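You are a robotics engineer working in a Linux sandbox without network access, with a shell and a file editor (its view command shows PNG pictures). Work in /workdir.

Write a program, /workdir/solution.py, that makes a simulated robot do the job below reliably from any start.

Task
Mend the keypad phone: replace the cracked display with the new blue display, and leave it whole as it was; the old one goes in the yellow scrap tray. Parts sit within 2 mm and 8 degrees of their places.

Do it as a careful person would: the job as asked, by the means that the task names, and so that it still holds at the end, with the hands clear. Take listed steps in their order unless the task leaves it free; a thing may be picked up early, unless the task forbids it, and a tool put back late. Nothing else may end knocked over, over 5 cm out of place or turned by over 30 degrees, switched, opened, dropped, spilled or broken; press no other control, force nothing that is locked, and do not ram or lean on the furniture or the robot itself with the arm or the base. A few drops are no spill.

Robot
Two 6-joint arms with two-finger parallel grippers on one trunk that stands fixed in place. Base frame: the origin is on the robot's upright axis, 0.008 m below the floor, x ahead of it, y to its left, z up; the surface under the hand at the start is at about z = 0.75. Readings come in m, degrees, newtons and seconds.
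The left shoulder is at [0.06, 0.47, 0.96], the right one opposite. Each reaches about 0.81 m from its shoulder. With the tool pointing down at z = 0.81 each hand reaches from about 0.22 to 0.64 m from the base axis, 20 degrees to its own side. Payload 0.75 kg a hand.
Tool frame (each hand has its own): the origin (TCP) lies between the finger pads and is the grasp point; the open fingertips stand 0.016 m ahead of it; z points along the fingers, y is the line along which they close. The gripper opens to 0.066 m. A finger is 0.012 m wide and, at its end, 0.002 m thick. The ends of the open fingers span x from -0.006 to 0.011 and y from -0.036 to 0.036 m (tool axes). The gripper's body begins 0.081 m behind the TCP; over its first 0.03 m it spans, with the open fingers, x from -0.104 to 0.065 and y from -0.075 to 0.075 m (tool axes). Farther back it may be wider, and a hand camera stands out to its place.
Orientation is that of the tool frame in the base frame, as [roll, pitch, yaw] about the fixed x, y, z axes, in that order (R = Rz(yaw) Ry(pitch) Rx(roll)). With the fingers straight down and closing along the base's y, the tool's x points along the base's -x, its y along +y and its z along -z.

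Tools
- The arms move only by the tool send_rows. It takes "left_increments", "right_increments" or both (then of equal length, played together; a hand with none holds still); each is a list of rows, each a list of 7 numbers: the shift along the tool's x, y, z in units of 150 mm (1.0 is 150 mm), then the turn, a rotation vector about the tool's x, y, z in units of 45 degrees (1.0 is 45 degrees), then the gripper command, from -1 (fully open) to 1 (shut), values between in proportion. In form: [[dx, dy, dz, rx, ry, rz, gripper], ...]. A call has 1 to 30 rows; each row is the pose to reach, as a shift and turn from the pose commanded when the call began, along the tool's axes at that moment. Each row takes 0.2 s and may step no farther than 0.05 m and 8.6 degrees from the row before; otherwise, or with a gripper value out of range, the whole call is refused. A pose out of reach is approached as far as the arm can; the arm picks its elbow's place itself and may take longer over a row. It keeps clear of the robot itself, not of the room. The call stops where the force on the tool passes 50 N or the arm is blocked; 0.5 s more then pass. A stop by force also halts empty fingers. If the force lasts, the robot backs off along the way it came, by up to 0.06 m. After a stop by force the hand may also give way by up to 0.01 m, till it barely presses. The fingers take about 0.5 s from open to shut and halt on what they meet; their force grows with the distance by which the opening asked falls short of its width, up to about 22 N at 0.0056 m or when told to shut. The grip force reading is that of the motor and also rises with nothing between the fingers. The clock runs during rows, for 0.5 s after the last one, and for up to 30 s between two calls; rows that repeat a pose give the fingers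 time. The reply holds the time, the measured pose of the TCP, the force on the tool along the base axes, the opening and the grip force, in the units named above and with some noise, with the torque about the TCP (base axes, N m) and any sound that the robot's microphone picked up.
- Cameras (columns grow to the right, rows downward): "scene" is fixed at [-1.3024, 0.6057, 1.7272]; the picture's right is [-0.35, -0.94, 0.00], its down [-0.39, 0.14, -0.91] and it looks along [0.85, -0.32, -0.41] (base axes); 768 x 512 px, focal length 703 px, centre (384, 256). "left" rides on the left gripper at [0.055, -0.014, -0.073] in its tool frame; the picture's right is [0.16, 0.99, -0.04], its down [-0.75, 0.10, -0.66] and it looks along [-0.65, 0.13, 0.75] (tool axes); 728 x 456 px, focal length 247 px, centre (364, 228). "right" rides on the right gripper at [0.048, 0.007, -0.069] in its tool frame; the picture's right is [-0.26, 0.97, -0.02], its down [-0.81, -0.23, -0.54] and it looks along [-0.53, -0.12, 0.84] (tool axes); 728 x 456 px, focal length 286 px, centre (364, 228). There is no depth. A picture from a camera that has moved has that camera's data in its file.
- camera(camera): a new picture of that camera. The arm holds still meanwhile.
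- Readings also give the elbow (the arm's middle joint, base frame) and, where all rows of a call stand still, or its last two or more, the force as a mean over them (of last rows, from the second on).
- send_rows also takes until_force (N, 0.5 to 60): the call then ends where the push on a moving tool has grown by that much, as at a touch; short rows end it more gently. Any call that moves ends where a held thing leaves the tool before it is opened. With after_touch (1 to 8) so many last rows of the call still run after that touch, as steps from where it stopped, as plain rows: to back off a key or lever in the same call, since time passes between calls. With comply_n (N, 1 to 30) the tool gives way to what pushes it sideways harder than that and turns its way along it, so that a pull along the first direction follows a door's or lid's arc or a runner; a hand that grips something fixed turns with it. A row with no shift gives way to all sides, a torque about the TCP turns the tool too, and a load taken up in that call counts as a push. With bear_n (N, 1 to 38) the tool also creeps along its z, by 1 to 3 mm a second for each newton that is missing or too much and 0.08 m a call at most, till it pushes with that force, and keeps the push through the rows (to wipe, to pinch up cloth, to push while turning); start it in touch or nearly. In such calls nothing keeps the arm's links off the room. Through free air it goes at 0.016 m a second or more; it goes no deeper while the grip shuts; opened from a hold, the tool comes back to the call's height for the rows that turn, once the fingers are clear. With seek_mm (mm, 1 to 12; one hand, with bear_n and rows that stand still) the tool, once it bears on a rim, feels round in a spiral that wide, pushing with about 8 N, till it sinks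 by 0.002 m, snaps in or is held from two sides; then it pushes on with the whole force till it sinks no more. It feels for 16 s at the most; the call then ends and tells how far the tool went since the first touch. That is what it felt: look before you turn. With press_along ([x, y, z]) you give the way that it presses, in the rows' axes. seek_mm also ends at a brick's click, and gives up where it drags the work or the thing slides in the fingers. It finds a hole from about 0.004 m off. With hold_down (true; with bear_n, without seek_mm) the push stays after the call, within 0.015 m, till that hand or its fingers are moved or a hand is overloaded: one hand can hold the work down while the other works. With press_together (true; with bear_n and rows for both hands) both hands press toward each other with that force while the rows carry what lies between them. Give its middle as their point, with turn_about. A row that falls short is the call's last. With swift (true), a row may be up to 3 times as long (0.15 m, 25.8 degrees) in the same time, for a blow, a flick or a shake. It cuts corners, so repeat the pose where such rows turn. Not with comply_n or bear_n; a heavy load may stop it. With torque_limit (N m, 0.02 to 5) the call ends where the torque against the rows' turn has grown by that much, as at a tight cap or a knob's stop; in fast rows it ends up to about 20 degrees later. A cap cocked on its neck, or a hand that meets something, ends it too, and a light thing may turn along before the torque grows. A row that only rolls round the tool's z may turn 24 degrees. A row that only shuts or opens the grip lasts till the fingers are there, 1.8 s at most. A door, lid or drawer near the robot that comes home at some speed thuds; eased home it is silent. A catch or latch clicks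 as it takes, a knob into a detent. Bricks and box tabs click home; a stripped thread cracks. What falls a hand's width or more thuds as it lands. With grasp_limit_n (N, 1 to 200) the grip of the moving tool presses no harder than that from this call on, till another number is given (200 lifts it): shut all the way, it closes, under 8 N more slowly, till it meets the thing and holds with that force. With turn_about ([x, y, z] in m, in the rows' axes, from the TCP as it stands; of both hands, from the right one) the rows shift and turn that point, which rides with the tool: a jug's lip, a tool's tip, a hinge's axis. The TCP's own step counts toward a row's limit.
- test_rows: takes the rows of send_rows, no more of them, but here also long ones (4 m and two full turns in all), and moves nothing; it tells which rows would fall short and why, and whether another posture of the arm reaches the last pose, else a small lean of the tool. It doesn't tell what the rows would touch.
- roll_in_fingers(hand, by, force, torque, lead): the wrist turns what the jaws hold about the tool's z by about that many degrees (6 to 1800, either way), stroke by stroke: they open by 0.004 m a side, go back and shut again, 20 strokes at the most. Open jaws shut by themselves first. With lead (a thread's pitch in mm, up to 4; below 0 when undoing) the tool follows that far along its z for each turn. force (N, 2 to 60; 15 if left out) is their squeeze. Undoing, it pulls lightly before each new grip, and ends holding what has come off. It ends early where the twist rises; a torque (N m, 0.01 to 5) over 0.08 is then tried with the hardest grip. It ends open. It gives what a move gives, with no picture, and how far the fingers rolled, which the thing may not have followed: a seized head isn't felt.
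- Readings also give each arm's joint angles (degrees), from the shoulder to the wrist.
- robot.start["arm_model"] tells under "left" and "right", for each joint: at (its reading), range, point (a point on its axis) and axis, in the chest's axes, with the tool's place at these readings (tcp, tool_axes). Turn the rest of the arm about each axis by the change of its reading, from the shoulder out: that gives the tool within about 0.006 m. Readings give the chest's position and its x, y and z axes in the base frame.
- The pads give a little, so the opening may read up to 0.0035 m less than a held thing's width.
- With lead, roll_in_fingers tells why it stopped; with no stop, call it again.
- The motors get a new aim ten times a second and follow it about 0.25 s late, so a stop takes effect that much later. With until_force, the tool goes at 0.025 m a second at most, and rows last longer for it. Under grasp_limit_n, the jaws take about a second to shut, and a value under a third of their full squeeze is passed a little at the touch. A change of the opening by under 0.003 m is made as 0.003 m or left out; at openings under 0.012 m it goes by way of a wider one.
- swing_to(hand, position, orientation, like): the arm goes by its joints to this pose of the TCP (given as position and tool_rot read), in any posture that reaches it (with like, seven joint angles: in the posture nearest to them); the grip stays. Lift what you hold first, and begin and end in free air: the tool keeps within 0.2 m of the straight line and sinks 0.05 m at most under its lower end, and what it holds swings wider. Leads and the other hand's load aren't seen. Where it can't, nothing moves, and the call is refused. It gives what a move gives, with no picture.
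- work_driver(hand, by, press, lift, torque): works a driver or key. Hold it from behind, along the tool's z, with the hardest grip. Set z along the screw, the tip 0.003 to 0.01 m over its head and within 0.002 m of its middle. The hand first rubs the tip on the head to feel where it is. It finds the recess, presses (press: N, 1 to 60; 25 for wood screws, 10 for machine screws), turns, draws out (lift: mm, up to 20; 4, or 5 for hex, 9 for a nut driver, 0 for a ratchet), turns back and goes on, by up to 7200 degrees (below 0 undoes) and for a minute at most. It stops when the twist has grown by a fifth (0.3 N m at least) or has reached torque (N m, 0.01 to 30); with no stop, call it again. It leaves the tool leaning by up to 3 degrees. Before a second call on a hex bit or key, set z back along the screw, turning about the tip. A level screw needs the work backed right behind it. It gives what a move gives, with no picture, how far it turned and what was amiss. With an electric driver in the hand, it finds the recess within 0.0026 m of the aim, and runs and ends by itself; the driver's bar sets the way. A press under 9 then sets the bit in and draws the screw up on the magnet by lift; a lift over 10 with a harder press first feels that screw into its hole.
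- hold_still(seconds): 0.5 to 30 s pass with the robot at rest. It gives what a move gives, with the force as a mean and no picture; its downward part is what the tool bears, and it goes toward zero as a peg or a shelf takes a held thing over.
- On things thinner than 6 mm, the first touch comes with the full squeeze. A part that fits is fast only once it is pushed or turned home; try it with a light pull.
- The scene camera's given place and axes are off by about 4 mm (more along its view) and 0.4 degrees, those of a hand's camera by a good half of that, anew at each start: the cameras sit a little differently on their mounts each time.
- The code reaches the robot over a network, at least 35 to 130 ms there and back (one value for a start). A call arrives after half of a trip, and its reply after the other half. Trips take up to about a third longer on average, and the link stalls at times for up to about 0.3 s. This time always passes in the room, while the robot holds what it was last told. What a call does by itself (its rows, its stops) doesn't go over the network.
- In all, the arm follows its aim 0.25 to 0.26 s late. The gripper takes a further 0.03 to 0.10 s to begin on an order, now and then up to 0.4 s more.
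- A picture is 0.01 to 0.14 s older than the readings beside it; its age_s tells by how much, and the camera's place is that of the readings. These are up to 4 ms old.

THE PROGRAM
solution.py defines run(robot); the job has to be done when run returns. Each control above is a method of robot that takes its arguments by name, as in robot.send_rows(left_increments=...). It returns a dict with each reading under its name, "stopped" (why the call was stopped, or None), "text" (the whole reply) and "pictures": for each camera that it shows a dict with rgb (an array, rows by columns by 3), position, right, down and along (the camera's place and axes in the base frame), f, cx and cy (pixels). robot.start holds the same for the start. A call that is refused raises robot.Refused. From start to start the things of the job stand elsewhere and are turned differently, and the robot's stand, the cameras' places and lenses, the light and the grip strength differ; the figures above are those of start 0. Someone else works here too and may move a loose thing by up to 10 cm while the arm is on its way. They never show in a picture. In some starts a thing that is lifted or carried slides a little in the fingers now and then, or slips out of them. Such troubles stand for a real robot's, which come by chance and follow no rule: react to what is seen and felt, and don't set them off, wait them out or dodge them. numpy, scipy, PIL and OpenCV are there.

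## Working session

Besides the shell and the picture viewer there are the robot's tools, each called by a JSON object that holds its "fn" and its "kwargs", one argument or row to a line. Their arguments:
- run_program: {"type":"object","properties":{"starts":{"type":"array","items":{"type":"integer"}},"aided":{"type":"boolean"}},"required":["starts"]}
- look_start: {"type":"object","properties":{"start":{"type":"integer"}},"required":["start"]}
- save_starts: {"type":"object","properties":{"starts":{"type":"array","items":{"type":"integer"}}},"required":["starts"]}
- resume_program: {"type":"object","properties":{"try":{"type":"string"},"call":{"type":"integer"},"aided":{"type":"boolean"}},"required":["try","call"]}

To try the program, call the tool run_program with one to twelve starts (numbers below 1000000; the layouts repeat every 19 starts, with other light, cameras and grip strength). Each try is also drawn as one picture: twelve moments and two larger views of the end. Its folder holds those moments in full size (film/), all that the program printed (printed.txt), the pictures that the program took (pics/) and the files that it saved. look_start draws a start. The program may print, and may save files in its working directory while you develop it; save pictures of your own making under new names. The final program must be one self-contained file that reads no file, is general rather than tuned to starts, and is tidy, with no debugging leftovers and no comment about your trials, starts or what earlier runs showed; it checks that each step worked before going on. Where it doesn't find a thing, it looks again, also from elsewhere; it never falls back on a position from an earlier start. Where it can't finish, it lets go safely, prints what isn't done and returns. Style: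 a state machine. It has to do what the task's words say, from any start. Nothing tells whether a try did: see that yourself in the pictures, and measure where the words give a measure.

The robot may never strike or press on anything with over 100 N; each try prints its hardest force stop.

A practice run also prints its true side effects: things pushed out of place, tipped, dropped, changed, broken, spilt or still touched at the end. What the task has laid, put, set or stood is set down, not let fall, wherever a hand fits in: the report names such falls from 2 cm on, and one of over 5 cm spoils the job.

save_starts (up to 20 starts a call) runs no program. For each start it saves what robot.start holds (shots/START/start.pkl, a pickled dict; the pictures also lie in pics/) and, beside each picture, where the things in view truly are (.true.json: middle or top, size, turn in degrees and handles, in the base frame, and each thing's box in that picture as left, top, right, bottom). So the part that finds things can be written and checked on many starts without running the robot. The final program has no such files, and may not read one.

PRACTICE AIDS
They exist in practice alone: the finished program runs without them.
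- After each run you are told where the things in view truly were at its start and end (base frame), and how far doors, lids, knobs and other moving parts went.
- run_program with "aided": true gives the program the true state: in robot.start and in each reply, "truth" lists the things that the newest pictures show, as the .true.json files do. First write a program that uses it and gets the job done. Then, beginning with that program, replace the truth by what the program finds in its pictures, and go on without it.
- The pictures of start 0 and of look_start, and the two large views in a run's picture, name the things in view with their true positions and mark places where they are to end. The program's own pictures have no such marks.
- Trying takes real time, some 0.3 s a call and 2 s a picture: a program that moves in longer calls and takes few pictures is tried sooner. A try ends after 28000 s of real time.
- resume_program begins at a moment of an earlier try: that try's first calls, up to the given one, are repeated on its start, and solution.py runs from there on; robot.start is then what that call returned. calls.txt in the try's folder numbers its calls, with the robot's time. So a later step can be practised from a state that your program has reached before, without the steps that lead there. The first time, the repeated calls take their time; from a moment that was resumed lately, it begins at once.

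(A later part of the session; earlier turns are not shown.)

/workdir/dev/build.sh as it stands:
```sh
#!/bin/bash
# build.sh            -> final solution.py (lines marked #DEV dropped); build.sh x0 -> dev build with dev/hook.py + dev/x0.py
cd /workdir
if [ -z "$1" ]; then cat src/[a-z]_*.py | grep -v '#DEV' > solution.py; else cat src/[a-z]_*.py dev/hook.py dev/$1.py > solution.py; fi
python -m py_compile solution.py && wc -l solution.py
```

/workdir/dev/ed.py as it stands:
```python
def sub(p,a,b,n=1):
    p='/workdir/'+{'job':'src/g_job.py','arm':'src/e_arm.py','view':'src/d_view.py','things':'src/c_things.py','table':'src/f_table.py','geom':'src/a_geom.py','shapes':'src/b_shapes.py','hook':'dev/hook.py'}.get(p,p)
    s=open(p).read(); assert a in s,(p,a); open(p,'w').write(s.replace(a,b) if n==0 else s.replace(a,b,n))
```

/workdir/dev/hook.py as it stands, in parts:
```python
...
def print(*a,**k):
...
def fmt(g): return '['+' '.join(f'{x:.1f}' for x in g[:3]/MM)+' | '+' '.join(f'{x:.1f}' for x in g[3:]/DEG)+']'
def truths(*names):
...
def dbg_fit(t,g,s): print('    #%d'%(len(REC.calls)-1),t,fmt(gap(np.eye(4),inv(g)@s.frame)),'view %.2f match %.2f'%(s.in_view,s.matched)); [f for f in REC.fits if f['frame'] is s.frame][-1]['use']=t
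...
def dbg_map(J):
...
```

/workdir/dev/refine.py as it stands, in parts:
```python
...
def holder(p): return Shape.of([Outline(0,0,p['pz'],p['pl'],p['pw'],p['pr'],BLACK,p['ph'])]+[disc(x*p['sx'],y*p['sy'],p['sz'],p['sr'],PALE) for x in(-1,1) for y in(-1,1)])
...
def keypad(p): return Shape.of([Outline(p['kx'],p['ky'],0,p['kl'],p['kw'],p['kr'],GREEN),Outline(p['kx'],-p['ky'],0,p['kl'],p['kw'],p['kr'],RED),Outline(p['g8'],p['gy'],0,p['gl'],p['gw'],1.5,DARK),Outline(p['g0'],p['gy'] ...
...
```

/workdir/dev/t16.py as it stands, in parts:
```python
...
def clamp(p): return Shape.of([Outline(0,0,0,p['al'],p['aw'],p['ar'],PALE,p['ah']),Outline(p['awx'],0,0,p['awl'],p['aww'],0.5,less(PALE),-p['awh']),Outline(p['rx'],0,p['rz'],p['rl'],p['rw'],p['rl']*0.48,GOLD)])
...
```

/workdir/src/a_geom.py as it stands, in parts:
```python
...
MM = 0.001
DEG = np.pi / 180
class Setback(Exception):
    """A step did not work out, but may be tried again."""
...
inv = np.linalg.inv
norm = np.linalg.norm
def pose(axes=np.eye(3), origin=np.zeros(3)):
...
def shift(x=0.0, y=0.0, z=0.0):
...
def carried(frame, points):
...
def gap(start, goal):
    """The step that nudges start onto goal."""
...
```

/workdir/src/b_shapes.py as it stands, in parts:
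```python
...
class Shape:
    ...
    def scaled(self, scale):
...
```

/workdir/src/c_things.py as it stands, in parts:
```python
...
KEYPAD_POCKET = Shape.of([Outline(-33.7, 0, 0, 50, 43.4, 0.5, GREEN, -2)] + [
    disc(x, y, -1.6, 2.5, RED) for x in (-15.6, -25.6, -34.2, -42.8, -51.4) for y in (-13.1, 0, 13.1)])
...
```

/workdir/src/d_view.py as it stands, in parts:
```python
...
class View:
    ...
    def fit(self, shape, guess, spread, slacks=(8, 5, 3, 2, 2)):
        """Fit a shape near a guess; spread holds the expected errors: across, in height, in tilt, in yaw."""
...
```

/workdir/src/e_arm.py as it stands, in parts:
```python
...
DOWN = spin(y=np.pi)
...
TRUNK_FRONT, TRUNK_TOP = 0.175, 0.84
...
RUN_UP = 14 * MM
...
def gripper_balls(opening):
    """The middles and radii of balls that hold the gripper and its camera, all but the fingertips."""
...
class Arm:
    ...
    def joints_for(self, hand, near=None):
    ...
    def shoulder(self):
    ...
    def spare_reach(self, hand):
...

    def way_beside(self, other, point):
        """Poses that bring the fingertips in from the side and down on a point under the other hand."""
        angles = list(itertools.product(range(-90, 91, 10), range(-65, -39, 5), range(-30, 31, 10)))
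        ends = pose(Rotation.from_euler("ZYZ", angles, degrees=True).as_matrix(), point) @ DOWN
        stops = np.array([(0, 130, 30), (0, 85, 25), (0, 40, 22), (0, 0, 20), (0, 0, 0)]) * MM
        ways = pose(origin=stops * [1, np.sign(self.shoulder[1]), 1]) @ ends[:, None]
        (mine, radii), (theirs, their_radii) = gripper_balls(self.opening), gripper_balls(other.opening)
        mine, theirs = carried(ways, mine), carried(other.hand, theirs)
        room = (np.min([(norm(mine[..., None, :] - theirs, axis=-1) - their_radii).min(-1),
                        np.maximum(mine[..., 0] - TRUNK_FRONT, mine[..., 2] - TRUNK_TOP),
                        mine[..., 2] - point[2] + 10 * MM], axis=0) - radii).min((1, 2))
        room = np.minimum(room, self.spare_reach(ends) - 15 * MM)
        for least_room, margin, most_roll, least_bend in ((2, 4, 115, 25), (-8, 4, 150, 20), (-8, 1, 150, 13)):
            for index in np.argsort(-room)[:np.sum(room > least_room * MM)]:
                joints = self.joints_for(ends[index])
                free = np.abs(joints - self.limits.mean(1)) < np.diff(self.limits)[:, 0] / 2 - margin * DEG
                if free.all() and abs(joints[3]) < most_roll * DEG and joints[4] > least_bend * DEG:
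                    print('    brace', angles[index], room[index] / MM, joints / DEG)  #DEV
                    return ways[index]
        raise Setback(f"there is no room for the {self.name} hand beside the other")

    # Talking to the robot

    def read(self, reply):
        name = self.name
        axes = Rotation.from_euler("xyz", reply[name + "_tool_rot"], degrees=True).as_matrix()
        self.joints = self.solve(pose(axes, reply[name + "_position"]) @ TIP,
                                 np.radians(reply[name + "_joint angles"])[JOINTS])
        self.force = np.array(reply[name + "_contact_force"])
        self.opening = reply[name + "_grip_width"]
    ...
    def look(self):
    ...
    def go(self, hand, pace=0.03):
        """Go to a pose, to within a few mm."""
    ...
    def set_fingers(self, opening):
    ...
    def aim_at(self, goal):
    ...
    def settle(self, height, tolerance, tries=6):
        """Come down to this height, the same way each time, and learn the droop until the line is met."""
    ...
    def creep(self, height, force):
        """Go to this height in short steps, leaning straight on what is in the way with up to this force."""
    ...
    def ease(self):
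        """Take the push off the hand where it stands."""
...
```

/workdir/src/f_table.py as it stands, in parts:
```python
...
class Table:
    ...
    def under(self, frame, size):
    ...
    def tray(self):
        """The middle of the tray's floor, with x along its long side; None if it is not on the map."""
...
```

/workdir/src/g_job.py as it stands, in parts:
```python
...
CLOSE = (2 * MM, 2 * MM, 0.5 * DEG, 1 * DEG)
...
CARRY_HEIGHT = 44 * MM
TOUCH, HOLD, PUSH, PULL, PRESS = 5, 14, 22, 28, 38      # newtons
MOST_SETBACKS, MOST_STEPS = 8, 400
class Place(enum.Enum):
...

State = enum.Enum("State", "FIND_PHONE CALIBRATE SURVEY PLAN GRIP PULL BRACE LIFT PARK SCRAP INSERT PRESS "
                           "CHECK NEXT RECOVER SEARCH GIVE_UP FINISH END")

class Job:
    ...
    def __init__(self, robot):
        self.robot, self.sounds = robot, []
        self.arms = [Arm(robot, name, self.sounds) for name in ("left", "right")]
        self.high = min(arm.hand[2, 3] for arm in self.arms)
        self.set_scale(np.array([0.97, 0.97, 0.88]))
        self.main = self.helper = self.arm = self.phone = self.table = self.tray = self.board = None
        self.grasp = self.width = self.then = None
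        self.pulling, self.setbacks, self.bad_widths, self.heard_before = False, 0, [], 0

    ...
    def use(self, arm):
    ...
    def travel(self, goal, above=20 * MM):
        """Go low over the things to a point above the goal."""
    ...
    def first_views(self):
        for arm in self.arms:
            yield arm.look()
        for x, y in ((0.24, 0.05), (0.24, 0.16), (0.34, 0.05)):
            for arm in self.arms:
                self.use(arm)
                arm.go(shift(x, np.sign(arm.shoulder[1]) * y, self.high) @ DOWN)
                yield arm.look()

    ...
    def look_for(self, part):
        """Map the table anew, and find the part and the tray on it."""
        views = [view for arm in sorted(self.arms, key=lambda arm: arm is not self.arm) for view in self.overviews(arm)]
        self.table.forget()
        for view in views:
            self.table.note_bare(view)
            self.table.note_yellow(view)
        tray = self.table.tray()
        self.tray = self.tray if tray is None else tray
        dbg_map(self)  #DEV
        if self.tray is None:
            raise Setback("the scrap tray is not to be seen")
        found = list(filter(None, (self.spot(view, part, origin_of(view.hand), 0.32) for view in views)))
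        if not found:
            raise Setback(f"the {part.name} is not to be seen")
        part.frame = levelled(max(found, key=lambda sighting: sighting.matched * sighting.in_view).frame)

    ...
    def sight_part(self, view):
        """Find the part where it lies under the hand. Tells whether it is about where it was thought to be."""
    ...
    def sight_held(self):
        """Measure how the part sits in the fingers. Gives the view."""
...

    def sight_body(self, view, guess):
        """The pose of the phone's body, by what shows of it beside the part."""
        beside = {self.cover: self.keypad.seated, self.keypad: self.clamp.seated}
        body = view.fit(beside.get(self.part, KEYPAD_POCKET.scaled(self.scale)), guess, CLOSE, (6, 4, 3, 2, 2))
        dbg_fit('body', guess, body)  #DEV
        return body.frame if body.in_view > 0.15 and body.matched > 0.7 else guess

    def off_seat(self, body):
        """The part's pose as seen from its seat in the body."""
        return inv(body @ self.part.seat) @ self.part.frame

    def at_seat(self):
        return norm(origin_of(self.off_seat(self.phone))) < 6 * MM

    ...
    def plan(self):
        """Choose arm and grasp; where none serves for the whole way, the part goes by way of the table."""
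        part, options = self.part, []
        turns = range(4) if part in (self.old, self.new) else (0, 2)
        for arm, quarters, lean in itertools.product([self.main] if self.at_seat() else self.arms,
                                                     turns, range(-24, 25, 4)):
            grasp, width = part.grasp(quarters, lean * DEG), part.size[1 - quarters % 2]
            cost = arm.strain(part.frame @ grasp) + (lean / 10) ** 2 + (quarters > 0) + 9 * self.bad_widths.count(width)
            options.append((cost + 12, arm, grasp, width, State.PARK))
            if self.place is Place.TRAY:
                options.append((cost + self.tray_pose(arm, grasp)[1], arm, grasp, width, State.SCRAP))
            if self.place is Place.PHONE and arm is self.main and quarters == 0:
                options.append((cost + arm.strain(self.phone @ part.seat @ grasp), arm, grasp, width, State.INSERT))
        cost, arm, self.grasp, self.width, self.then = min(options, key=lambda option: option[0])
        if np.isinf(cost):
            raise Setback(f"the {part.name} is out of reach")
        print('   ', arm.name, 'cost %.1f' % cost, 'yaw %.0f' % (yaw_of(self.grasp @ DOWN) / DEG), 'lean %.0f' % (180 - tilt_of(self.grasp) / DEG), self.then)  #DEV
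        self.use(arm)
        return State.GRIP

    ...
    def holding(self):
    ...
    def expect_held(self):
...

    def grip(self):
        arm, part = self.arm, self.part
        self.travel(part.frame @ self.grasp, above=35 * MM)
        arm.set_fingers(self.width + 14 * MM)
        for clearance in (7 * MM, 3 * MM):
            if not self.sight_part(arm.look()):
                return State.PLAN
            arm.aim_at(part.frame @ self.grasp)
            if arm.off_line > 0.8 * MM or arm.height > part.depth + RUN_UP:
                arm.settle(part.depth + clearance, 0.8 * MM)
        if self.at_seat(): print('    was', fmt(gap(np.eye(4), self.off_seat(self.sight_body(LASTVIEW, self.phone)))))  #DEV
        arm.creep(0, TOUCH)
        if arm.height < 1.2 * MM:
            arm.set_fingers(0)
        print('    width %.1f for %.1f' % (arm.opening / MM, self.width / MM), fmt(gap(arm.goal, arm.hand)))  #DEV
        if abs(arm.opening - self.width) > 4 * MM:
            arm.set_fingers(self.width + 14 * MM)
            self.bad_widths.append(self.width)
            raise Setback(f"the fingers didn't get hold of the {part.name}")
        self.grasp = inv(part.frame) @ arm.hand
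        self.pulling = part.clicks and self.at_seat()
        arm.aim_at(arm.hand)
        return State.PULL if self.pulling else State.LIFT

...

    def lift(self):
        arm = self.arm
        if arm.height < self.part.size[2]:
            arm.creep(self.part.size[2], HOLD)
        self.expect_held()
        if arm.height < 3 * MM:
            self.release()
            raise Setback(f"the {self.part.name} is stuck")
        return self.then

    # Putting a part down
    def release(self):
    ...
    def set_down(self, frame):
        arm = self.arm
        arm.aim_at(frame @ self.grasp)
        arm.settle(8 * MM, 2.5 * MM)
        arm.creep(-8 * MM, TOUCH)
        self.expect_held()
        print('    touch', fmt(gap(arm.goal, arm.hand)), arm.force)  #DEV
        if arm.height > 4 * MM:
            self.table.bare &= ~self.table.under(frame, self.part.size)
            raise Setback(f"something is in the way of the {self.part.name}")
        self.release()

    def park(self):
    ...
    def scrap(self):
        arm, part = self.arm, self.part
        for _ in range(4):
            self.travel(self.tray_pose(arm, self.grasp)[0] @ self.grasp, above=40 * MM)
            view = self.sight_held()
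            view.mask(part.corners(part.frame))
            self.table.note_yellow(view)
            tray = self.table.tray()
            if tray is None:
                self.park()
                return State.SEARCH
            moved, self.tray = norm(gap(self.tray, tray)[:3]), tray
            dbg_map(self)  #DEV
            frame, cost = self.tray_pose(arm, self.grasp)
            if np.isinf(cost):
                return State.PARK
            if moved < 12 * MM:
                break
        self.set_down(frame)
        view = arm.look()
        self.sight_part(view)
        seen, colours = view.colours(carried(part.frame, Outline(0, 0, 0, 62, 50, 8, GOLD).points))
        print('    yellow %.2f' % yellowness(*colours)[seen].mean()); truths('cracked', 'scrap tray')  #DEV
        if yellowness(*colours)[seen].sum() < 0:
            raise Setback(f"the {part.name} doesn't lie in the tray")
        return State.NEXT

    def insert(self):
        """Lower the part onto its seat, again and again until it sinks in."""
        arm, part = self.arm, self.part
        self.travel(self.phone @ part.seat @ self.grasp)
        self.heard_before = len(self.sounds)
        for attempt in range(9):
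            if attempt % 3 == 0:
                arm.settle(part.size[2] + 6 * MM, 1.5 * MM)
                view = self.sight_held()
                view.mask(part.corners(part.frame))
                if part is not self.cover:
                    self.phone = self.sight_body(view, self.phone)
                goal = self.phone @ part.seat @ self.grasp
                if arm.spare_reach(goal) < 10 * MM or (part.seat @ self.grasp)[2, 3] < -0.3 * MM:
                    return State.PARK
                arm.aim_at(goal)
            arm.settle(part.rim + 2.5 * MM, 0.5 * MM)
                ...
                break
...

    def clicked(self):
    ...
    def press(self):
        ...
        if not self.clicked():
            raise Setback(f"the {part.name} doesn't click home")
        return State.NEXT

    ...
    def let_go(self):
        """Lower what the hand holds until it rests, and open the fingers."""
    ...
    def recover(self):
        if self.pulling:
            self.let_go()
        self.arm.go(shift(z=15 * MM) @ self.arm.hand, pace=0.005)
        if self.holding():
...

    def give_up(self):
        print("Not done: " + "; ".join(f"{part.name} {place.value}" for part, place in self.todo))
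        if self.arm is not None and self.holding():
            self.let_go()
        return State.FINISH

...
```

```bash
cd /workdir/dev && cat > e2.py <<'E'
from ed import sub
s=open('/workdir/src/g_job.py').read()
a=s.index("    def grip(self):"); b=s.index("    def lift(self):")
s=s[:a]+'''    def reach(self):
        """Bring the open fingers down on both sides of the part."""
        arm, part = self.arm, self.part
        self.travel(part.frame @ self.grasp, above=35 * MM)
        arm.set_fingers(self.width + 14 * MM)
        for clearance in (7 * MM, 3 * MM):
            if not self.sight_part(arm.look()):
                return State.PLAN
            arm.aim_at(part.frame @ self.grasp)
            if arm.off_line > 0.8 * MM or arm.height > part.depth + RUN_UP:
                arm.settle(part.depth + clearance, 0.8 * MM)
        if self.at_seat():
            print('    was', fmt(gap(np.eye(4), self.off_seat(self.sight_body(LASTVIEW, self.phone).frame))))  #DEV
            arm.set_fingers(self.width + 6 * MM)
        arm.creep(0, TOUCH)
        if arm.height > 1.2 * MM:
            raise Setback(f"the fingers don't get down beside the {part.name}")
        self.pulling = part.clicks and self.at_seat()
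        return State.BRACE if self.pulling else State.GRIP

    def brace(self):
        """Hold the phone down at its lower end with the other hand, lest it comes out of its holder."""
        helper = self.helper
        side = np.sign(helper.shoulder[1])
        level = self.keypad.seat[2, 3] if self.part is self.cover else 0
        points = carried(self.phone @ shift(z=level), np.array([(-42, 0, 0), (-47, 10 * side, 0)]) * MM * self.scale)
        helper.set_fingers(8 * MM)
        way = helper.way_beside(self.main, points)
        if way is None:
            return State.GRIP
        for hand in [shift(z=0.06) @ way[0], *way[:-1]]:
            helper.go(hand, pace=0.01 if self.way_back else 0.03)
            self.way_back.append(hand)
        helper.aim_at(way[-1])
        helper.creep(-8 * MM, HOLD)
        print('    helper', fmt(gap(helper.goal, helper.hand)), helper.force)  #DEV
        if not -6 * MM < helper.height < 9 * MM:
            raise Setback(f"the {helper.name} hand didn't come down on the phone")
        return State.GRIP

    def unbrace(self):
        helper = self.helper
        if self.way_back and helper.hand[2, 3] < self.way_back[-1][2, 3] - 8 * MM:
            helper.aim_at(helper.hand)
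            helper.ease()
            helper.creep(4 * MM, TOUCH)
        while self.way_back:
            helper.go(self.way_back.pop(), pace=0.01)
        self.use(self.arm)

    def grip(self):
        arm, part = self.arm, self.part
        arm.set_fingers(0)
        print('    width %.1f for %.1f' % (arm.opening / MM, self.width / MM), fmt(gap(arm.goal, arm.hand)))  #DEV
        if abs(arm.opening - self.width) > 4 * MM:
            arm.set_fingers(self.width + 14 * MM)
            self.bad_widths.append(self.width)
            raise Setback(f"the fingers didn't get hold of the {part.name}")
        self.grasp = inv(part.frame) @ arm.hand
        arm.aim_at(arm.hand)
        return State.PULL if self.pulling else State.LIFT

    def pull(self):
        """Pull a part out of its catch. If the phone's body comes along, push it back into its holder."""
        arm, part = self.arm, self.part
        arm.creep(3 * MM, PULL)
        self.unbrace()
        if arm.height < part.depth + MM:
            arm.creep(part.depth + 1.5 * MM, PULL)
        view = self.sight_held()
        body = max((self.sight_body(view, guess) for guess in (self.phone, part.frame @ inv(part.seat))),
                   key=lambda sighting: sighting.matched)
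        print('    apart', fmt(gap(np.eye(4), self.off_seat(body.frame))), 'height %.1f' % (arm.height / MM)); truths('body')  #DEV
        if arm.height < 3 * MM:
            raise Setback(f"the {part.name} doesn't come off")
        if body.matched < 0.5 or self.off_seat(body.frame)[2, 3] > arm.height / 3:
            self.pulling = False
            return State.LIFT
        print(f"Setback: the phone's body came along with the {part.name}")
        self.setbacks += 1
        self.heard_before = len(self.sounds)
        arm.creep(-3 * MM, PULL)
        self.release()
        return State.PLAN if self.clicked() else State.PRESS

'''+s[b:]
a=s.index("    def sight_body(self"); b=s.index("    def off_seat(self")
s=s[:a]+'''    def sight_body(self, view, guess):
        """The phone's body, by what shows of it beside the part."""
        beside = {self.cover: self.keypad.seated, self.keypad: self.clamp.seated}
        dbg_fit('body', guess, view.fit(beside.get(self.part, KEYPAD_POCKET.scaled(self.scale)), guess, CLOSE, (6, 4, 3, 2, 2)))  #DEV
        return view.fit(beside.get(self.part, KEYPAD_POCKET.scaled(self.scale)), guess, CLOSE, (6, 4, 3, 2, 2))

    def follow_body(self, view):
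        """The body has some play in its holder: keep its pose up to date."""
        body = self.sight_body(view, self.phone)
        if body.in_view > 0.15 and body.matched > 0.7:
            self.phone = body.frame

'''+s[b:]
open('/workdir/src/g_job.py','w').write(s)
sub('job','self.phone = self.sight_body(view, self.phone)','self.follow_body(view)',0)
sub('job','TOUCH, HOLD, PUSH, PULL, PRESS = 5, 14, 22, 28, 38 ','TOUCH, TUG, HOLD, PUSH, PULL, PRESS = 5, 14, 20, 22, 28, 38 ')
sub('job','arm.creep(self.part.size[2], HOLD)','arm.creep(self.part.size[2], TUG)')
sub('job','PLAN GRIP PULL BRACE LIFT PARK SCRAP INSERT PRESS "\n                           "CHECK','PLAN REACH BRACE GRIP PULL LIFT PARK SCRAP INSERT "\n                           "PRESS CHECK')
sub('job','''        self.use(arm)
        return State.GRIP''','''        self.use(arm)
        return State.REACH''')
sub('job','''        self.pulling, self.setbacks''','''        self.way_back = []
        self.pulling, self.setbacks''')
sub('job','''        if self.pulling:
            self.let_go()
        self.arm.go''','''        self.unbrace()
        if self.pulling and self.holding():
            self.let_go()
        self.pulling = False
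        self.arm.go''')
sub('job','''        self.release()
        self.pulling = False

    def recover''','''        self.release()

    def recover''')
sub('job','''        if self.arm is not None and self.holding():
            self.let_go()''','''        if self.way_back:
            self.unbrace()
        if self.arm is not None and self.holding():
            self.let_go()''')
sub('job','''            raise Setback(f"the {part.name} doesn't click home")
        return State.NEXT''','''            raise Setback(f"the {part.name} doesn't click home")
        return State.NEXT if self.place is Place.PHONE else State.PLAN''')
sub('job','''        if arm.height > 4 * MM:
            self.table.bare &= ~self.table.under(frame, self.part.size)
            raise Setback(f"something is in the way of the {self.part.name}")''','''        if not -7 * MM < arm.height < 4 * MM:
            self.table.bare &= ~self.table.under(frame, self.part.size)
            raise Setback(f"the {self.part.name} didn't come to rest where it should")''')
sub('job','''        arm.creep(-8 * MM, TOUCH)
        self.expect_held()''','''        arm.creep(-9 * MM, TOUCH)
        self.expect_held()''')
sub('job','''                self.park()
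                return State.SEARCH''','''                return State.PARK''')
sub('job','''        part, options = self.part, []
''','''        if self.place is Place.TRAY and self.table.tray() is None:
            return State.SEARCH
        part, options = self.part, []
''')
sub('job','''        self.tray = self.tray if tray is None else tray
        dbg_map(self)  #DEV
        if self.tray is None:
            raise Setback("the scrap tray is not to be seen")''','''        if tray is not None:
            self.tray = tray
        elif self.tray is None or self.place is Place.TRAY:
            raise Setback("the scrap tray is not to be seen")
        dbg_map(self)  #DEV''')
s=open('/workdir/src/e_arm.py').read()
a=s.index("    def way_beside("); b=s.index("    # Talking to the robot")
s=s[:a]+'''    def way_beside(self, other, points):
        """Poses that bring the fingertips in from the side and down on a point under the other hand, or None."""
        angles = list(itertools.product(range(-90, 91, 10), range(-65, -39, 5), range(-30, 31, 10)))
        stops = np.array([(0, 130, 30), (0, 85, 25), (0, 40, 22), (0, 0, 20), (0, 0, 0)]) * MM
        (balls, radii), (theirs, their_radii) = gripper_balls(self.opening), gripper_balls(other.opening)
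        demands = (2, 4, 115, 25), (-8, 4, 150, 20), (-8, 2, 150, 13), (-8, 1, 150, 10)
        for (least_room, margin, most_roll, least_bend), point in itertools.product(demands, points):
            ends = pose(Rotation.from_euler("ZYZ", angles, degrees=True).as_matrix(), point) @ DOWN
            ways = pose(origin=stops * [1, np.sign(self.shoulder[1]), 1]) @ ends[:, None]
            mine = carried(ways, balls)
            room = (np.min([(norm(mine[..., None, :] - carried(other.hand, theirs), axis=-1) - their_radii).min(-1),
                            np.maximum(mine[..., 0] - TRUNK_FRONT, mine[..., 2] - TRUNK_TOP),
                            mine[..., 2] - point[2] + 10 * MM], axis=0) - radii).min((1, 2))
            room = np.minimum(room, self.spare_reach(ends) - 15 * MM)
            for index in np.argsort(-room)[:np.sum(room > least_room * MM)]:
                joints = self.joints_for(ends[index])
                free = np.abs(joints - self.limits.mean(1)) < np.diff(self.limits)[:, 0] / 2 - margin * DEG
                if free.all() and abs(joints[3]) < most_roll * DEG and joints[4] > least_bend * DEG:
                    print('    brace', angles[index], room[index] / MM, joints / DEG, point is points[0])  #DEV
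                    return ways[index]
        return None

'''+s[b:]
open('/workdir/src/e_arm.py','w').write(s)
E
python e2.py && cd .. && dev/build.sh x0
```

```text
1468 solution.py
```

{"fn": "run_program", "kwargs": {
  "starts": [101,102,104,106,107,108,109,110],
  "aided": true
}}

```text
start 101: the program ran to its end; ended at 790 s after 573 calls; force stops 4, the hardest at 67 N; side effects: none; picture: runs/035_start101/film.png
truly, at the start (base frame, m): new blue display middle [0.333, -0.042, 0.676], turned -117.0 degrees; white keypad middle [0.335, 0.093, 0.682], turned -88.0 degrees; keypad phone body middle [0.362, 0.094, 0.674], turned -88.0 degrees; steel display clamp middle [0.385, 0.095, 0.681], turned -88.0 degrees; red front cover middle [0.362, 0.094, 0.683], turned -88.0 degrees; cracked display middle [0.383, 0.095, 0.68], turned -88.0 degrees; scrap top [0.366, 0.276, 0.665], turned -85.0 degrees; spare part board middle [0.339, -0.043, 0.667], turned -102.0 degrees; leaflet middle [0.544, -0.026, 0.786], turned -88.0 degrees; blue processor board middle [0.385, 0.481, 0.675], turned -88.0 degrees; yellow scrap tray middle [0.366, 0.276, 0.672], turned -85.0 degrees; yellow screen adapter middle [0.314, 0.479, 0.676], turned -88.0 degrees; green radio board middle [0.383, 0.552, 0.675], turned -88.0 degrees; fixture parts board middle [0.312, 0.515, 0.667], turned -88.0 degrees; red power adapter middle [0.311, 0.55, 0.676], turned -88.0 degrees
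truly, at the end (base frame, m): new blue display middle [0.333, -0.042, 0.676], turned -117.0 degrees; white keypad middle [0.334, 0.093, 0.683], turned -88.0 degrees; keypad phone body middle [0.362, 0.094, 0.675], turned -88.0 degrees; steel display clamp middle [0.385, 0.095, 0.682], turned -88.0 degrees; red front cover middle [0.362, 0.095, 0.685], turned -86.0 degrees; cracked display middle [0.382, 0.095, 0.681], turned -87.0 degrees; scrap top [0.366, 0.276, 0.665], turned -85.0 degrees; yellow scrap tray middle [0.366, 0.276, 0.672], turned -85.0 degrees; yellow screen adapter middle [0.314, 0.479, 0.676], turned -88.0 degrees; blue processor board middle [0.385, 0.481, 0.675], turned -88.0 degrees; fixture parts board middle [0.312, 0.515, 0.667], turned -88.0 degrees; red power adapter middle [0.311, 0.55, 0.676], turned -88.0 degrees; green radio board middle [0.383, 0.552, 0.675], turned -88.0 degrees; spare part board middle [0.339, -0.043, 0.667], turned -102.0 degrees; board test fixture middle [0.334, 0.686, 0.685], turned -68.0 degrees; leaflet middle [0.544, -0.026, 0.786], turned -88.0 degrees
Setback: the right arm was stopped: out of reach
Setback: the right arm was stopped: stopped in row 5 (right hand): the force on the tool passed its limit at 52 N (the readings are from after the stop); the commanded pose is now the measured one
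Setback: the right arm was stopped: out of reach
Setback: the right arm was stopped: stopped in row 5 (right hand): the force on the tool passed its limit at 54 N (the readings are from after the stop); the commanded pose is now the measured one
Setback: the right arm was stopped: out of reach
Setback: the right arm was stopped: stopped in row 5 (right hand): the force on the tool passed its limit at 51 N (the readings are from after the stop); the commanded pose is now the measured one
Setback: the right arm was stopped: out of reach
Setback: the right hand didn't come down on the phone
Setback: the right arm was stopped: stopped in row 1 (right hand): the force on the tool passed its limit at 67 N (the readings are from after the stop); the commanded pose is now the measured one
Not done: front cover on the table; keypad on the table; display clamp on the table; cracked display in the scrap tray; new display in the phone; display clamp in the phone; keypad in the phone; front cover in the phone
calls 574 pictures 66 real s 519

start 102: the program ran to its end; ended at 682 s after 543 calls; force stops 0; side effects: none; picture: runs/035_start102/film.png
truly, at the start (base frame, m): new blue display middle [0.404, -0.278, 0.714], turned 137.0 degrees; white keypad middle [0.444, -0.082, 0.72], turned -89.0 degrees; keypad phone body middle [0.472, -0.082, 0.713], turned -89.0 degrees; steel display clamp middle [0.495, -0.081, 0.719], turned -89.0 degrees; red front cover middle [0.472, -0.082, 0.72], turned -89.0 degrees; cracked display middle [0.492, -0.081, 0.718], turned -89.0 degrees; scrap top [0.488, 0.056, 0.703], turned -100.0 degrees; spare part board middle [0.408, -0.282, 0.705], turned -55.0 degrees; yellow scrap tray middle [0.488, 0.056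, 0.71], turned -100.0 degrees; brass thumb nut middle [0.387, 0.255, 0.714], turned -88.0 degrees; yellow screen adapter middle [0.461, 0.257, 0.715], turned -88.0 degrees; brass thumb nut middle [0.384, 0.332, 0.714], turned -88.0 degrees; fixture parts board middle [0.46, 0.296, 0.706], turned -88.0 degrees; blue processor board middle [0.539, 0.259, 0.714], turned -88.0 degrees; red power adapter middle [0.459, 0.334, 0.715], turned -88.0 degrees; green radio board middle [0.536, 0.336, 0.714], turned -88.0 degrees
truly, at the end (base frame, m): new blue display middle [0.493, -0.081, 0.718], turned -89.0 degrees; white keypad middle [0.445, -0.082, 0.72], turned -89.0 degrees; keypad phone body middle [0.472, -0.082, 0.713], turned -89.0 degrees; steel display clamp middle [0.495, -0.081, 0.719], turned -89.0 degrees; red front cover middle [0.472, -0.082, 0.72], turned -89.0 degrees; cracked display middle [0.489, 0.055, 0.706], turned -116.0 degrees; scrap top [0.488, 0.056, 0.703], turned -100.0 degrees; brass thumb nut middle [0.384, 0.332, 0.714], turned -88.0 degrees; brass thumb nut middle [0.387, 0.255, 0.714], turned -88.0 degrees; red power adapter middle [0.459, 0.334, 0.715], turned -88.0 degrees; spare part board middle [0.408, -0.282, 0.705], turned -55.0 degrees; yellow screen adapter middle [0.461, 0.257, 0.715], turned -88.0 degrees; fixture parts board middle [0.46, 0.296, 0.706], turned -88.0 degrees; board test fixture middle [0.478, 0.485, 0.724], turned -98.0 degrees; green radio board middle [0.536, 0.336, 0.714], turned -88.0 degrees; blue processor board middle [0.539, 0.259, 0.714], turned -88.0 degrees
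Setback: the right arm was stopped: stopped in row 5 (right hand): the held thing left the tool; the commanded pose is now the measured one
calls 544 pictures 64 real s 492

start 104: the program ran to its end; ended at 685 s after 550 calls; force stops 0; side effects: none; picture: runs/035_start104/film.png
truly, at the start (base frame, m): new blue display middle [0.415, -0.138, 0.719], turned 141.0 degrees; white keypad middle [0.399, 0.03, 0.725], turned -86.0 degrees; keypad phone body middle [0.427, 0.032, 0.717], turned -86.0 degrees; steel display clamp middle [0.45, 0.034, 0.724], turned -86.0 degrees; red front cover middle [0.427, 0.032, 0.726], turned -86.0 degrees; cracked display middle [0.448, 0.034, 0.723], turned -86.0 degrees; scrap top [0.456, 0.226, 0.707], turned -66.0 degrees; spare part board middle [0.415, -0.141, 0.71], turned -43.0 degrees; yellow scrap tray middle [0.456, 0.226, 0.714], turned -66.0 degrees; yellow screen adapter middle [0.349, 0.433, 0.72], turned -101.0 degrees; leaflet middle [0.683, 0.138, 0.832], turned -88.0 degrees; blue processor board middle [0.427, 0.417, 0.718], turned -101.0 degrees; brass thumb nut middle [0.275, 0.448, 0.718], turned -101.0 degrees
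truly, at the end (base frame, m): new blue display middle [0.448, 0.034, 0.723], turned -86.0 degrees; white keypad middle [0.399, 0.03, 0.725], turned -87.0 degrees; keypad phone body middle [0.427, 0.032, 0.717], turned -86.0 degrees; steel display clamp middle [0.45, 0.034, 0.724], turned -86.0 degrees; red front cover middle [0.427, 0.032, 0.726], turned -86.0 degrees; cracked display middle [0.456, 0.225, 0.71], turned -68.0 degrees; scrap top [0.456, 0.226, 0.707], turned -66.0 degrees; yellow screen adapter middle [0.349, 0.433, 0.72], turned -101.0 degrees; brass thumb nut middle [0.275, 0.448, 0.718], turned -101.0 degrees; blue processor board middle [0.427, 0.417, 0.718], turned -101.0 degrees; fixture parts board middle [0.356, 0.469, 0.71], turned -101.0 degrees; red power adapter middle [0.363, 0.503, 0.72], turned -101.0 degrees; green radio board middle [0.441, 0.487, 0.718], turned -101.0 degrees; yellow scrap tray middle [0.456, 0.226, 0.714], turned -66.0 degrees; spare part board middle [0.415, -0.141, 0.71], turned -43.0 degrees; board test fixture middle [0.39, 0.655, 0.73], turned -73.0 degrees
calls 551 pictures 57 real s 472

start 106: the program ran to its end; ended at 837 s after 579 calls; force stops 0; side effects: none; picture: runs/035_start106/film.png
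truly, at the start (base frame, m): new blue display middle [0.435, -0.274, 0.695], turned -69.0 degrees; white keypad middle [0.477, -0.105, 0.701], turned -89.0 degrees; keypad phone body middle [0.506, -0.104, 0.694], turned -89.0 degrees; steel display clamp middle [0.53, -0.104, 0.7], turned -89.0 degrees; red front cover middle [0.506, -0.104, 0.702], turned -89.0 degrees; cracked display middle [0.528, -0.104, 0.699], turned -89.0 degrees; scrap top [0.523, 0.074, 0.684], turned -92.0 degrees; yellow scrap tray middle [0.523, 0.074, 0.691], turned -92.0 degrees; yellow screen adapter middle [0.446, 0.26, 0.697], turned -104.0 degrees; brass thumb nut middle [0.378, 0.277, 0.695], turned -104.0 degrees; blue processor board middle [0.518, 0.242, 0.696], turned -104.0 degrees; fixture parts board middle [0.455, 0.296, 0.687], turned -104.0 degrees; red power adapter middle [0.464, 0.33, 0.697], turned -104.0 degrees; spare part board middle [0.44, -0.274, 0.687], turned -58.0 degrees; brass thumb nut middle [0.396, 0.347, 0.695], turned -104.0 degrees; green radio board middle [0.536, 0.312, 0.696], turned -104.0 degrees
truly, at the end (base frame, m): new blue display middle [0.435, -0.274, 0.695], turned -69.0 degrees; white keypad middle [0.386, -0.132, 0.685], turned -89.0 degrees; keypad phone body middle [0.506, -0.105, 0.694], turned -89.0 degrees; steel display clamp middle [0.53, -0.104, 0.701], turned -89.0 degrees; red front cover middle [0.535, -0.34, 0.685], turned -74.0 degrees; cracked display middle [0.528, -0.105, 0.699], turned -89.0 degrees; scrap top [0.523, 0.074, 0.684], turned -92.0 degrees; brass thumb nut middle [0.396, 0.347, 0.695], turned -104.0 degrees; brass thumb nut middle [0.378, 0.277, 0.695], turned -104.0 degrees; spare part board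 middle [0.44, -0.274, 0.687], turned -58.0 degrees; red power adapter middle [0.464, 0.33, 0.697], turned -104.0 degrees; yellow screen adapter middle [0.446, 0.26, 0.697], turned -104.0 degrees; fixture parts board middle [0.455, 0.296, 0.687], turned -104.0 degrees; green radio board middle [0.536, 0.312, 0.696], turned -104.0 degrees; board test fixture middle [0.526, 0.489, 0.706], turned -89.0 degrees; black nest plate middle [0.385, 0.634, 0.695], turned -77.0 degrees
Setback: the left hand didn't come down on the phone
Setback: the left hand didn't come down on the phone
Setback: the left hand didn't come down on the phone
Setback: the left hand didn't come down on the phone
Setback: the fingers didn't get hold of the display clamp
Setback: the fingers didn't get hold of the display clamp
Setback: the fingers didn't get hold of the display clamp
Setback: the fingers didn't get hold of the display clamp
Setback: the fingers didn't get hold of the display clamp
Not done: display clamp on the table; cracked display in the scrap tray; new display in the phone; display clamp in the phone; keypad in the phone; front cover in the phone
calls 580 pictures 79 real s 642

start 107: the program ran to its end; ended at 1006 s after 745 calls; force stops 0; side effects: none; picture: runs/035_start107/film.png
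truly, at the start (base frame, m): new blue display middle [0.376, -0.116, 0.68], turned -65.0 degrees; white keypad middle [0.35, 0.059, 0.688], turned -87.0 degrees; keypad phone body middle [0.379, 0.061, 0.68], turned -87.0 degrees; steel display clamp middle [0.402, 0.062, 0.687], turned -87.0 degrees; red front cover middle [0.379, 0.061, 0.689], turned -87.0 degrees; cracked display middle [0.4, 0.062, 0.686], turned -87.0 degrees; scrap top [0.418, 0.218, 0.669], turned -68.0 degrees; yellow scrap tray middle [0.418, 0.218, 0.676], turned -68.0 degrees; brass thumb nut middle [0.321, 0.368, 0.68], turned -60.0 degrees; yellow screen adapter middle [0.387, 0.406, 0.682], turned -60.0 degrees; leaflet middle [0.628, 0.138, 0.797], turned -82.0 degrees; fixture parts board middle [0.367, 0.439, 0.671], turned -60.0 degrees; brass thumb nut middle [0.284, 0.431, 0.68], turned -60.0 degrees; blue processor board middle [0.455, 0.446, 0.679], turned -60.0 degrees; spare part board middle [0.372, -0.119, 0.671], turned -91.0 degrees; red power adapter middle [0.349, 0.47, 0.682], turned -60.0 degrees
truly, at the end (base frame, m): new blue display middle [0.4, 0.062, 0.686], turned -87.0 degrees; white keypad middle [0.35, 0.059, 0.688], turned -87.0 degrees; keypad phone body middle [0.379, 0.061, 0.68], turned -87.0 degrees; steel display clamp middle [0.402, 0.062, 0.687], turned -87.0 degrees; red front cover middle [0.379, 0.061, 0.689], turned -87.0 degrees; cracked display middle [0.418, 0.218, 0.672], turned -65.0 degrees; scrap top [0.418, 0.218, 0.669], turned -68.0 degrees; brass thumb nut middle [0.321, 0.368, 0.68], turned -60.0 degrees; yellow screen adapter middle [0.387, 0.406, 0.682], turned -60.0 degrees; fixture parts board middle [0.367, 0.439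, 0.671], turned -60.0 degrees; blue processor board middle [0.455, 0.446, 0.679], turned -60.0 degrees; yellow scrap tray middle [0.418, 0.218, 0.676], turned -68.0 degrees; green radio board middle [0.418, 0.51, 0.679], turned -60.0 degrees; spare part board middle [0.372, -0.119, 0.671], turned -91.0 degrees; board test fixture middle [0.369, 0.656, 0.692], turned -87.0 degrees; leaflet middle [0.628, 0.138, 0.797], turned -82.0 degrees
Setback: the left arm was stopped: stopped in row 11 (left hand): the held thing left the tool; the commanded pose is now the measured one
Setback: the keypad sits askew
calls 746 pictures 73 real s 708

start 108: the program ran to its end; ended at 1053 s after 799 calls; force stops 0; side effects: none; picture: runs/035_start108/film.png
truly, at the start (base frame, m): new blue display middle [0.525, 0.066, 0.751], turned -162.0 degrees; white keypad middle [0.466, -0.107, 0.759], turned -95.0 degrees; keypad phone body middle [0.496, -0.11, 0.75], turned -95.0 degrees; steel display clamp middle [0.521, -0.112, 0.758], turned -95.0 degrees; red front cover middle [0.496, -0.11, 0.76], turned -95.0 degrees; cracked display middle [0.518, -0.111, 0.756], turned -95.0 degrees; scrap top [0.457, -0.333, 0.738], turned 27.0 degrees; yellow scrap tray middle [0.457, -0.333, 0.746], turned 27.0 degrees; spare part board middle [0.524, 0.071, 0.741], turned 174.0 degrees; leaflet middle [0.731, -0.141, 0.874], turned -83.0 degrees; brass thumb nut middle [0.401, 0.374, 0.749], turned -97.0 degrees; yellow screen adapter middle [0.475, 0.365, 0.751], turned -97.0 degrees; blue processor board middle [0.553, 0.355, 0.749], turned -97.0 degrees; fixture parts board middle [0.48, 0.405, 0.741], turned -97.0 degrees; brass thumb nut middle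 [0.411, 0.452, 0.749], turned -97.0 degrees; red power adapter middle [0.485, 0.442, 0.751], turned -97.0 degrees
truly, at the end (base frame, m): new blue display middle [0.519, -0.111, 0.756], turned -94.0 degrees; white keypad middle [0.466, -0.107, 0.759], turned -94.0 degrees; keypad phone body middle [0.496, -0.11, 0.75], turned -95.0 degrees; red front cover middle [0.496, -0.11, 0.76], turned -94.0 degrees; cracked display middle [0.458, -0.332, 0.741], turned -138.0 degrees; scrap top [0.457, -0.333, 0.738], turned 27.0 degrees; brass thumb nut middle [0.401, 0.374, 0.749], turned -97.0 degrees; brass thumb nut middle [0.411, 0.452, 0.749], turned -97.0 degrees; yellow screen adapter middle [0.475, 0.365, 0.751], turned -97.0 degrees; yellow scrap tray middle [0.457, -0.333, 0.746], turned 27.0 degrees; fixture parts board middle [0.48, 0.405, 0.741], turned -97.0 degrees; red power adapter middle [0.485, 0.442, 0.751], turned -97.0 degrees; blue processor board middle [0.553, 0.355, 0.749], turned -97.0 degrees; green radio board middle [0.563, 0.433, 0.749], turned -97.0 degrees; spare part board middle [0.524, 0.071, 0.741], turned 174.0 degrees; board test fixture middle [0.601, 0.573, 0.761], turned -92.0 degrees
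Setback: the left arm was stopped: out of reach
Setback: the left arm was stopped: out of reach
Setback: the left arm was stopped: out of reach
Setback: the right arm was stopped: stopped in row 11 (right hand): the held thing left the tool; the commanded pose is now the measured one
Setback: the right arm was stopped: stopped in row 1 (right hand): the held thing left the tool; the commanded pose is now the measured one
calls 800 pictures 81 real s 711

start 109: the program ran to its end; ended at 642 s after 488 calls; force stops 0; side effects: none; picture: runs/035_start109/film.png
truly, at the start (base frame, m): new blue display middle [0.339, -0.243, 0.732], turned 96.0 degrees; white keypad middle [0.337, -0.117, 0.739], turned -95.0 degrees; keypad phone body middle [0.369, -0.12, 0.731], turned -95.0 degrees; steel display clamp middle [0.394, -0.122, 0.738], turned -95.0 degrees; red front cover middle [0.369, -0.12, 0.74], turned -95.0 degrees; cracked display middle [0.392, -0.122, 0.737], turned -95.0 degrees; scrap top [0.405, 0.048, 0.72], turned -83.0 degrees; yellow scrap tray middle [0.405, 0.048, 0.727], turned -83.0 degrees; spare part board middle [0.335, -0.243, 0.722], turned -92.0 degrees; leaflet middle [0.597, -0.133, 0.856], turned -100.0 degrees; brass thumb nut middle [0.331, 0.311, 0.731], turned -95.0 degrees; yellow screen adapter middle [0.409, 0.305, 0.733], turned -95.0 degrees; blue processor board middle [0.49, 0.298, 0.732], turned -95.0 degrees; fixture parts board middle [0.412, 0.343, 0.723], turned -95.0 degrees; brass thumb nut middle [0.337, 0.385, 0.731], turned -95.0 degrees; red power adapter middle [0.415, 0.379, 0.733], turned -95.0 degrees
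truly, at the end (base frame, m): new blue display middle [0.392, -0.122, 0.737], turned -95.0 degrees; white keypad middle [0.337, -0.117, 0.739], turned -95.0 degrees; keypad phone body middle [0.369, -0.12, 0.731], turned -95.0 degrees; steel display clamp middle [0.394, -0.122, 0.738], turned -95.0 degrees; red front cover middle [0.369, -0.12, 0.74], turned -95.0 degrees; cracked display middle [0.407, 0.05, 0.723], turned -47.0 degrees; scrap top [0.405, 0.048, 0.72], turned -83.0 degrees; brass thumb nut middle [0.337, 0.385, 0.731], turned -95.0 degrees; brass thumb nut middle [0.331, 0.311, 0.731], turned -95.0 degrees; red power adapter middle [0.415, 0.379, 0.733], turned -95.0 degrees; yellow screen adapter middle [0.409, 0.305, 0.733], turned -95.0 degrees; spare part board middle [0.335, -0.243, 0.722], turned -92.0 degrees; fixture parts board middle [0.412, 0.343, 0.723], turned -95.0 degrees; green radio board middle [0.496, 0.372, 0.732], turned -95.0 degrees; blue processor board middle [0.49, 0.298, 0.732], turned -95.0 degrees; board test fixture middle [0.449, 0.542, 0.743], turned -88.0 degrees
calls 489 pictures 55 real s 454

start 110: the program ran to its end; ended at 808 s after 666 calls; force stops 0; side effects: none; picture: runs/035_start110/film.png
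truly, at the start (base frame, m): new blue display middle [0.492, 0.034, 0.768], turned -89.0 degrees; white keypad middle [0.428, -0.128, 0.775], turned -95.0 degrees; keypad phone body middle [0.461, -0.13, 0.767], turned -95.0 degrees; steel display clamp middle [0.488, -0.133, 0.775], turned -95.0 degrees; red front cover middle [0.461, -0.13, 0.776], turned -95.0 degrees; cracked display middle [0.485, -0.133, 0.773], turned -95.0 degrees; scrap top [0.489, -0.248, 0.756], turned 179.0 degrees; yellow scrap tray middle [0.489, -0.248, 0.763], turned 179.0 degrees; spare part board middle [0.496, 0.032, 0.759], turned -69.0 degrees; brass thumb nut middle [0.443, 0.284, 0.768], turned -93.0 degrees; yellow screen adapter middle [0.526, 0.28, 0.77], turned -93.0 degrees; leaflet middle [0.801, -0.116, 0.892], turned -115.0 degrees; brass thumb nut middle [0.447, 0.364, 0.768], turned -93.0 degrees; fixture parts board middle [0.528, 0.321, 0.759], turned -93.0 degrees; blue processor board middle [0.613, 0.276, 0.768], turned -93.0 degrees; red power adapter middle [0.53, 0.36, 0.77], turned -93.0 degrees
truly, at the end (base frame, m): new blue display middle [0.485, -0.133, 0.773], turned -96.0 degrees; gold mesh receiver middle [0.516, -0.136, 0.776], turned -96.0 degrees; white keypad middle [0.428, -0.128, 0.775], turned -95.0 degrees; keypad phone body middle [0.461, -0.13, 0.767], turned -95.0 degrees; steel display clamp middle [0.488, -0.133, 0.775], turned -96.0 degrees; red front cover middle [0.461, -0.13, 0.776], turned -95.0 degrees; cracked display middle [0.491, -0.247, 0.759], turned -16.0 degrees; scrap top [0.489, -0.248, 0.756], turned 179.0 degrees; brass thumb nut middle [0.447, 0.364, 0.768], turned -93.0 degrees; brass thumb nut middle [0.443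, 0.284, 0.768], turned -93.0 degrees; yellow scrap tray middle [0.489, -0.248, 0.763], turned 179.0 degrees; yellow screen adapter middle [0.526, 0.28, 0.77], turned -93.0 degrees; fixture parts board middle [0.528, 0.321, 0.759], turned -93.0 degrees; board test fixture middle [0.516, 0.519, 0.781], turned -105.0 degrees; blue processor board middle [0.613, 0.276, 0.768], turned -93.0 degrees; black nest plate middle [0.449, 0.696, 0.768], turned -95.0 degrees
calls 667 pictures 60 real s 584
```

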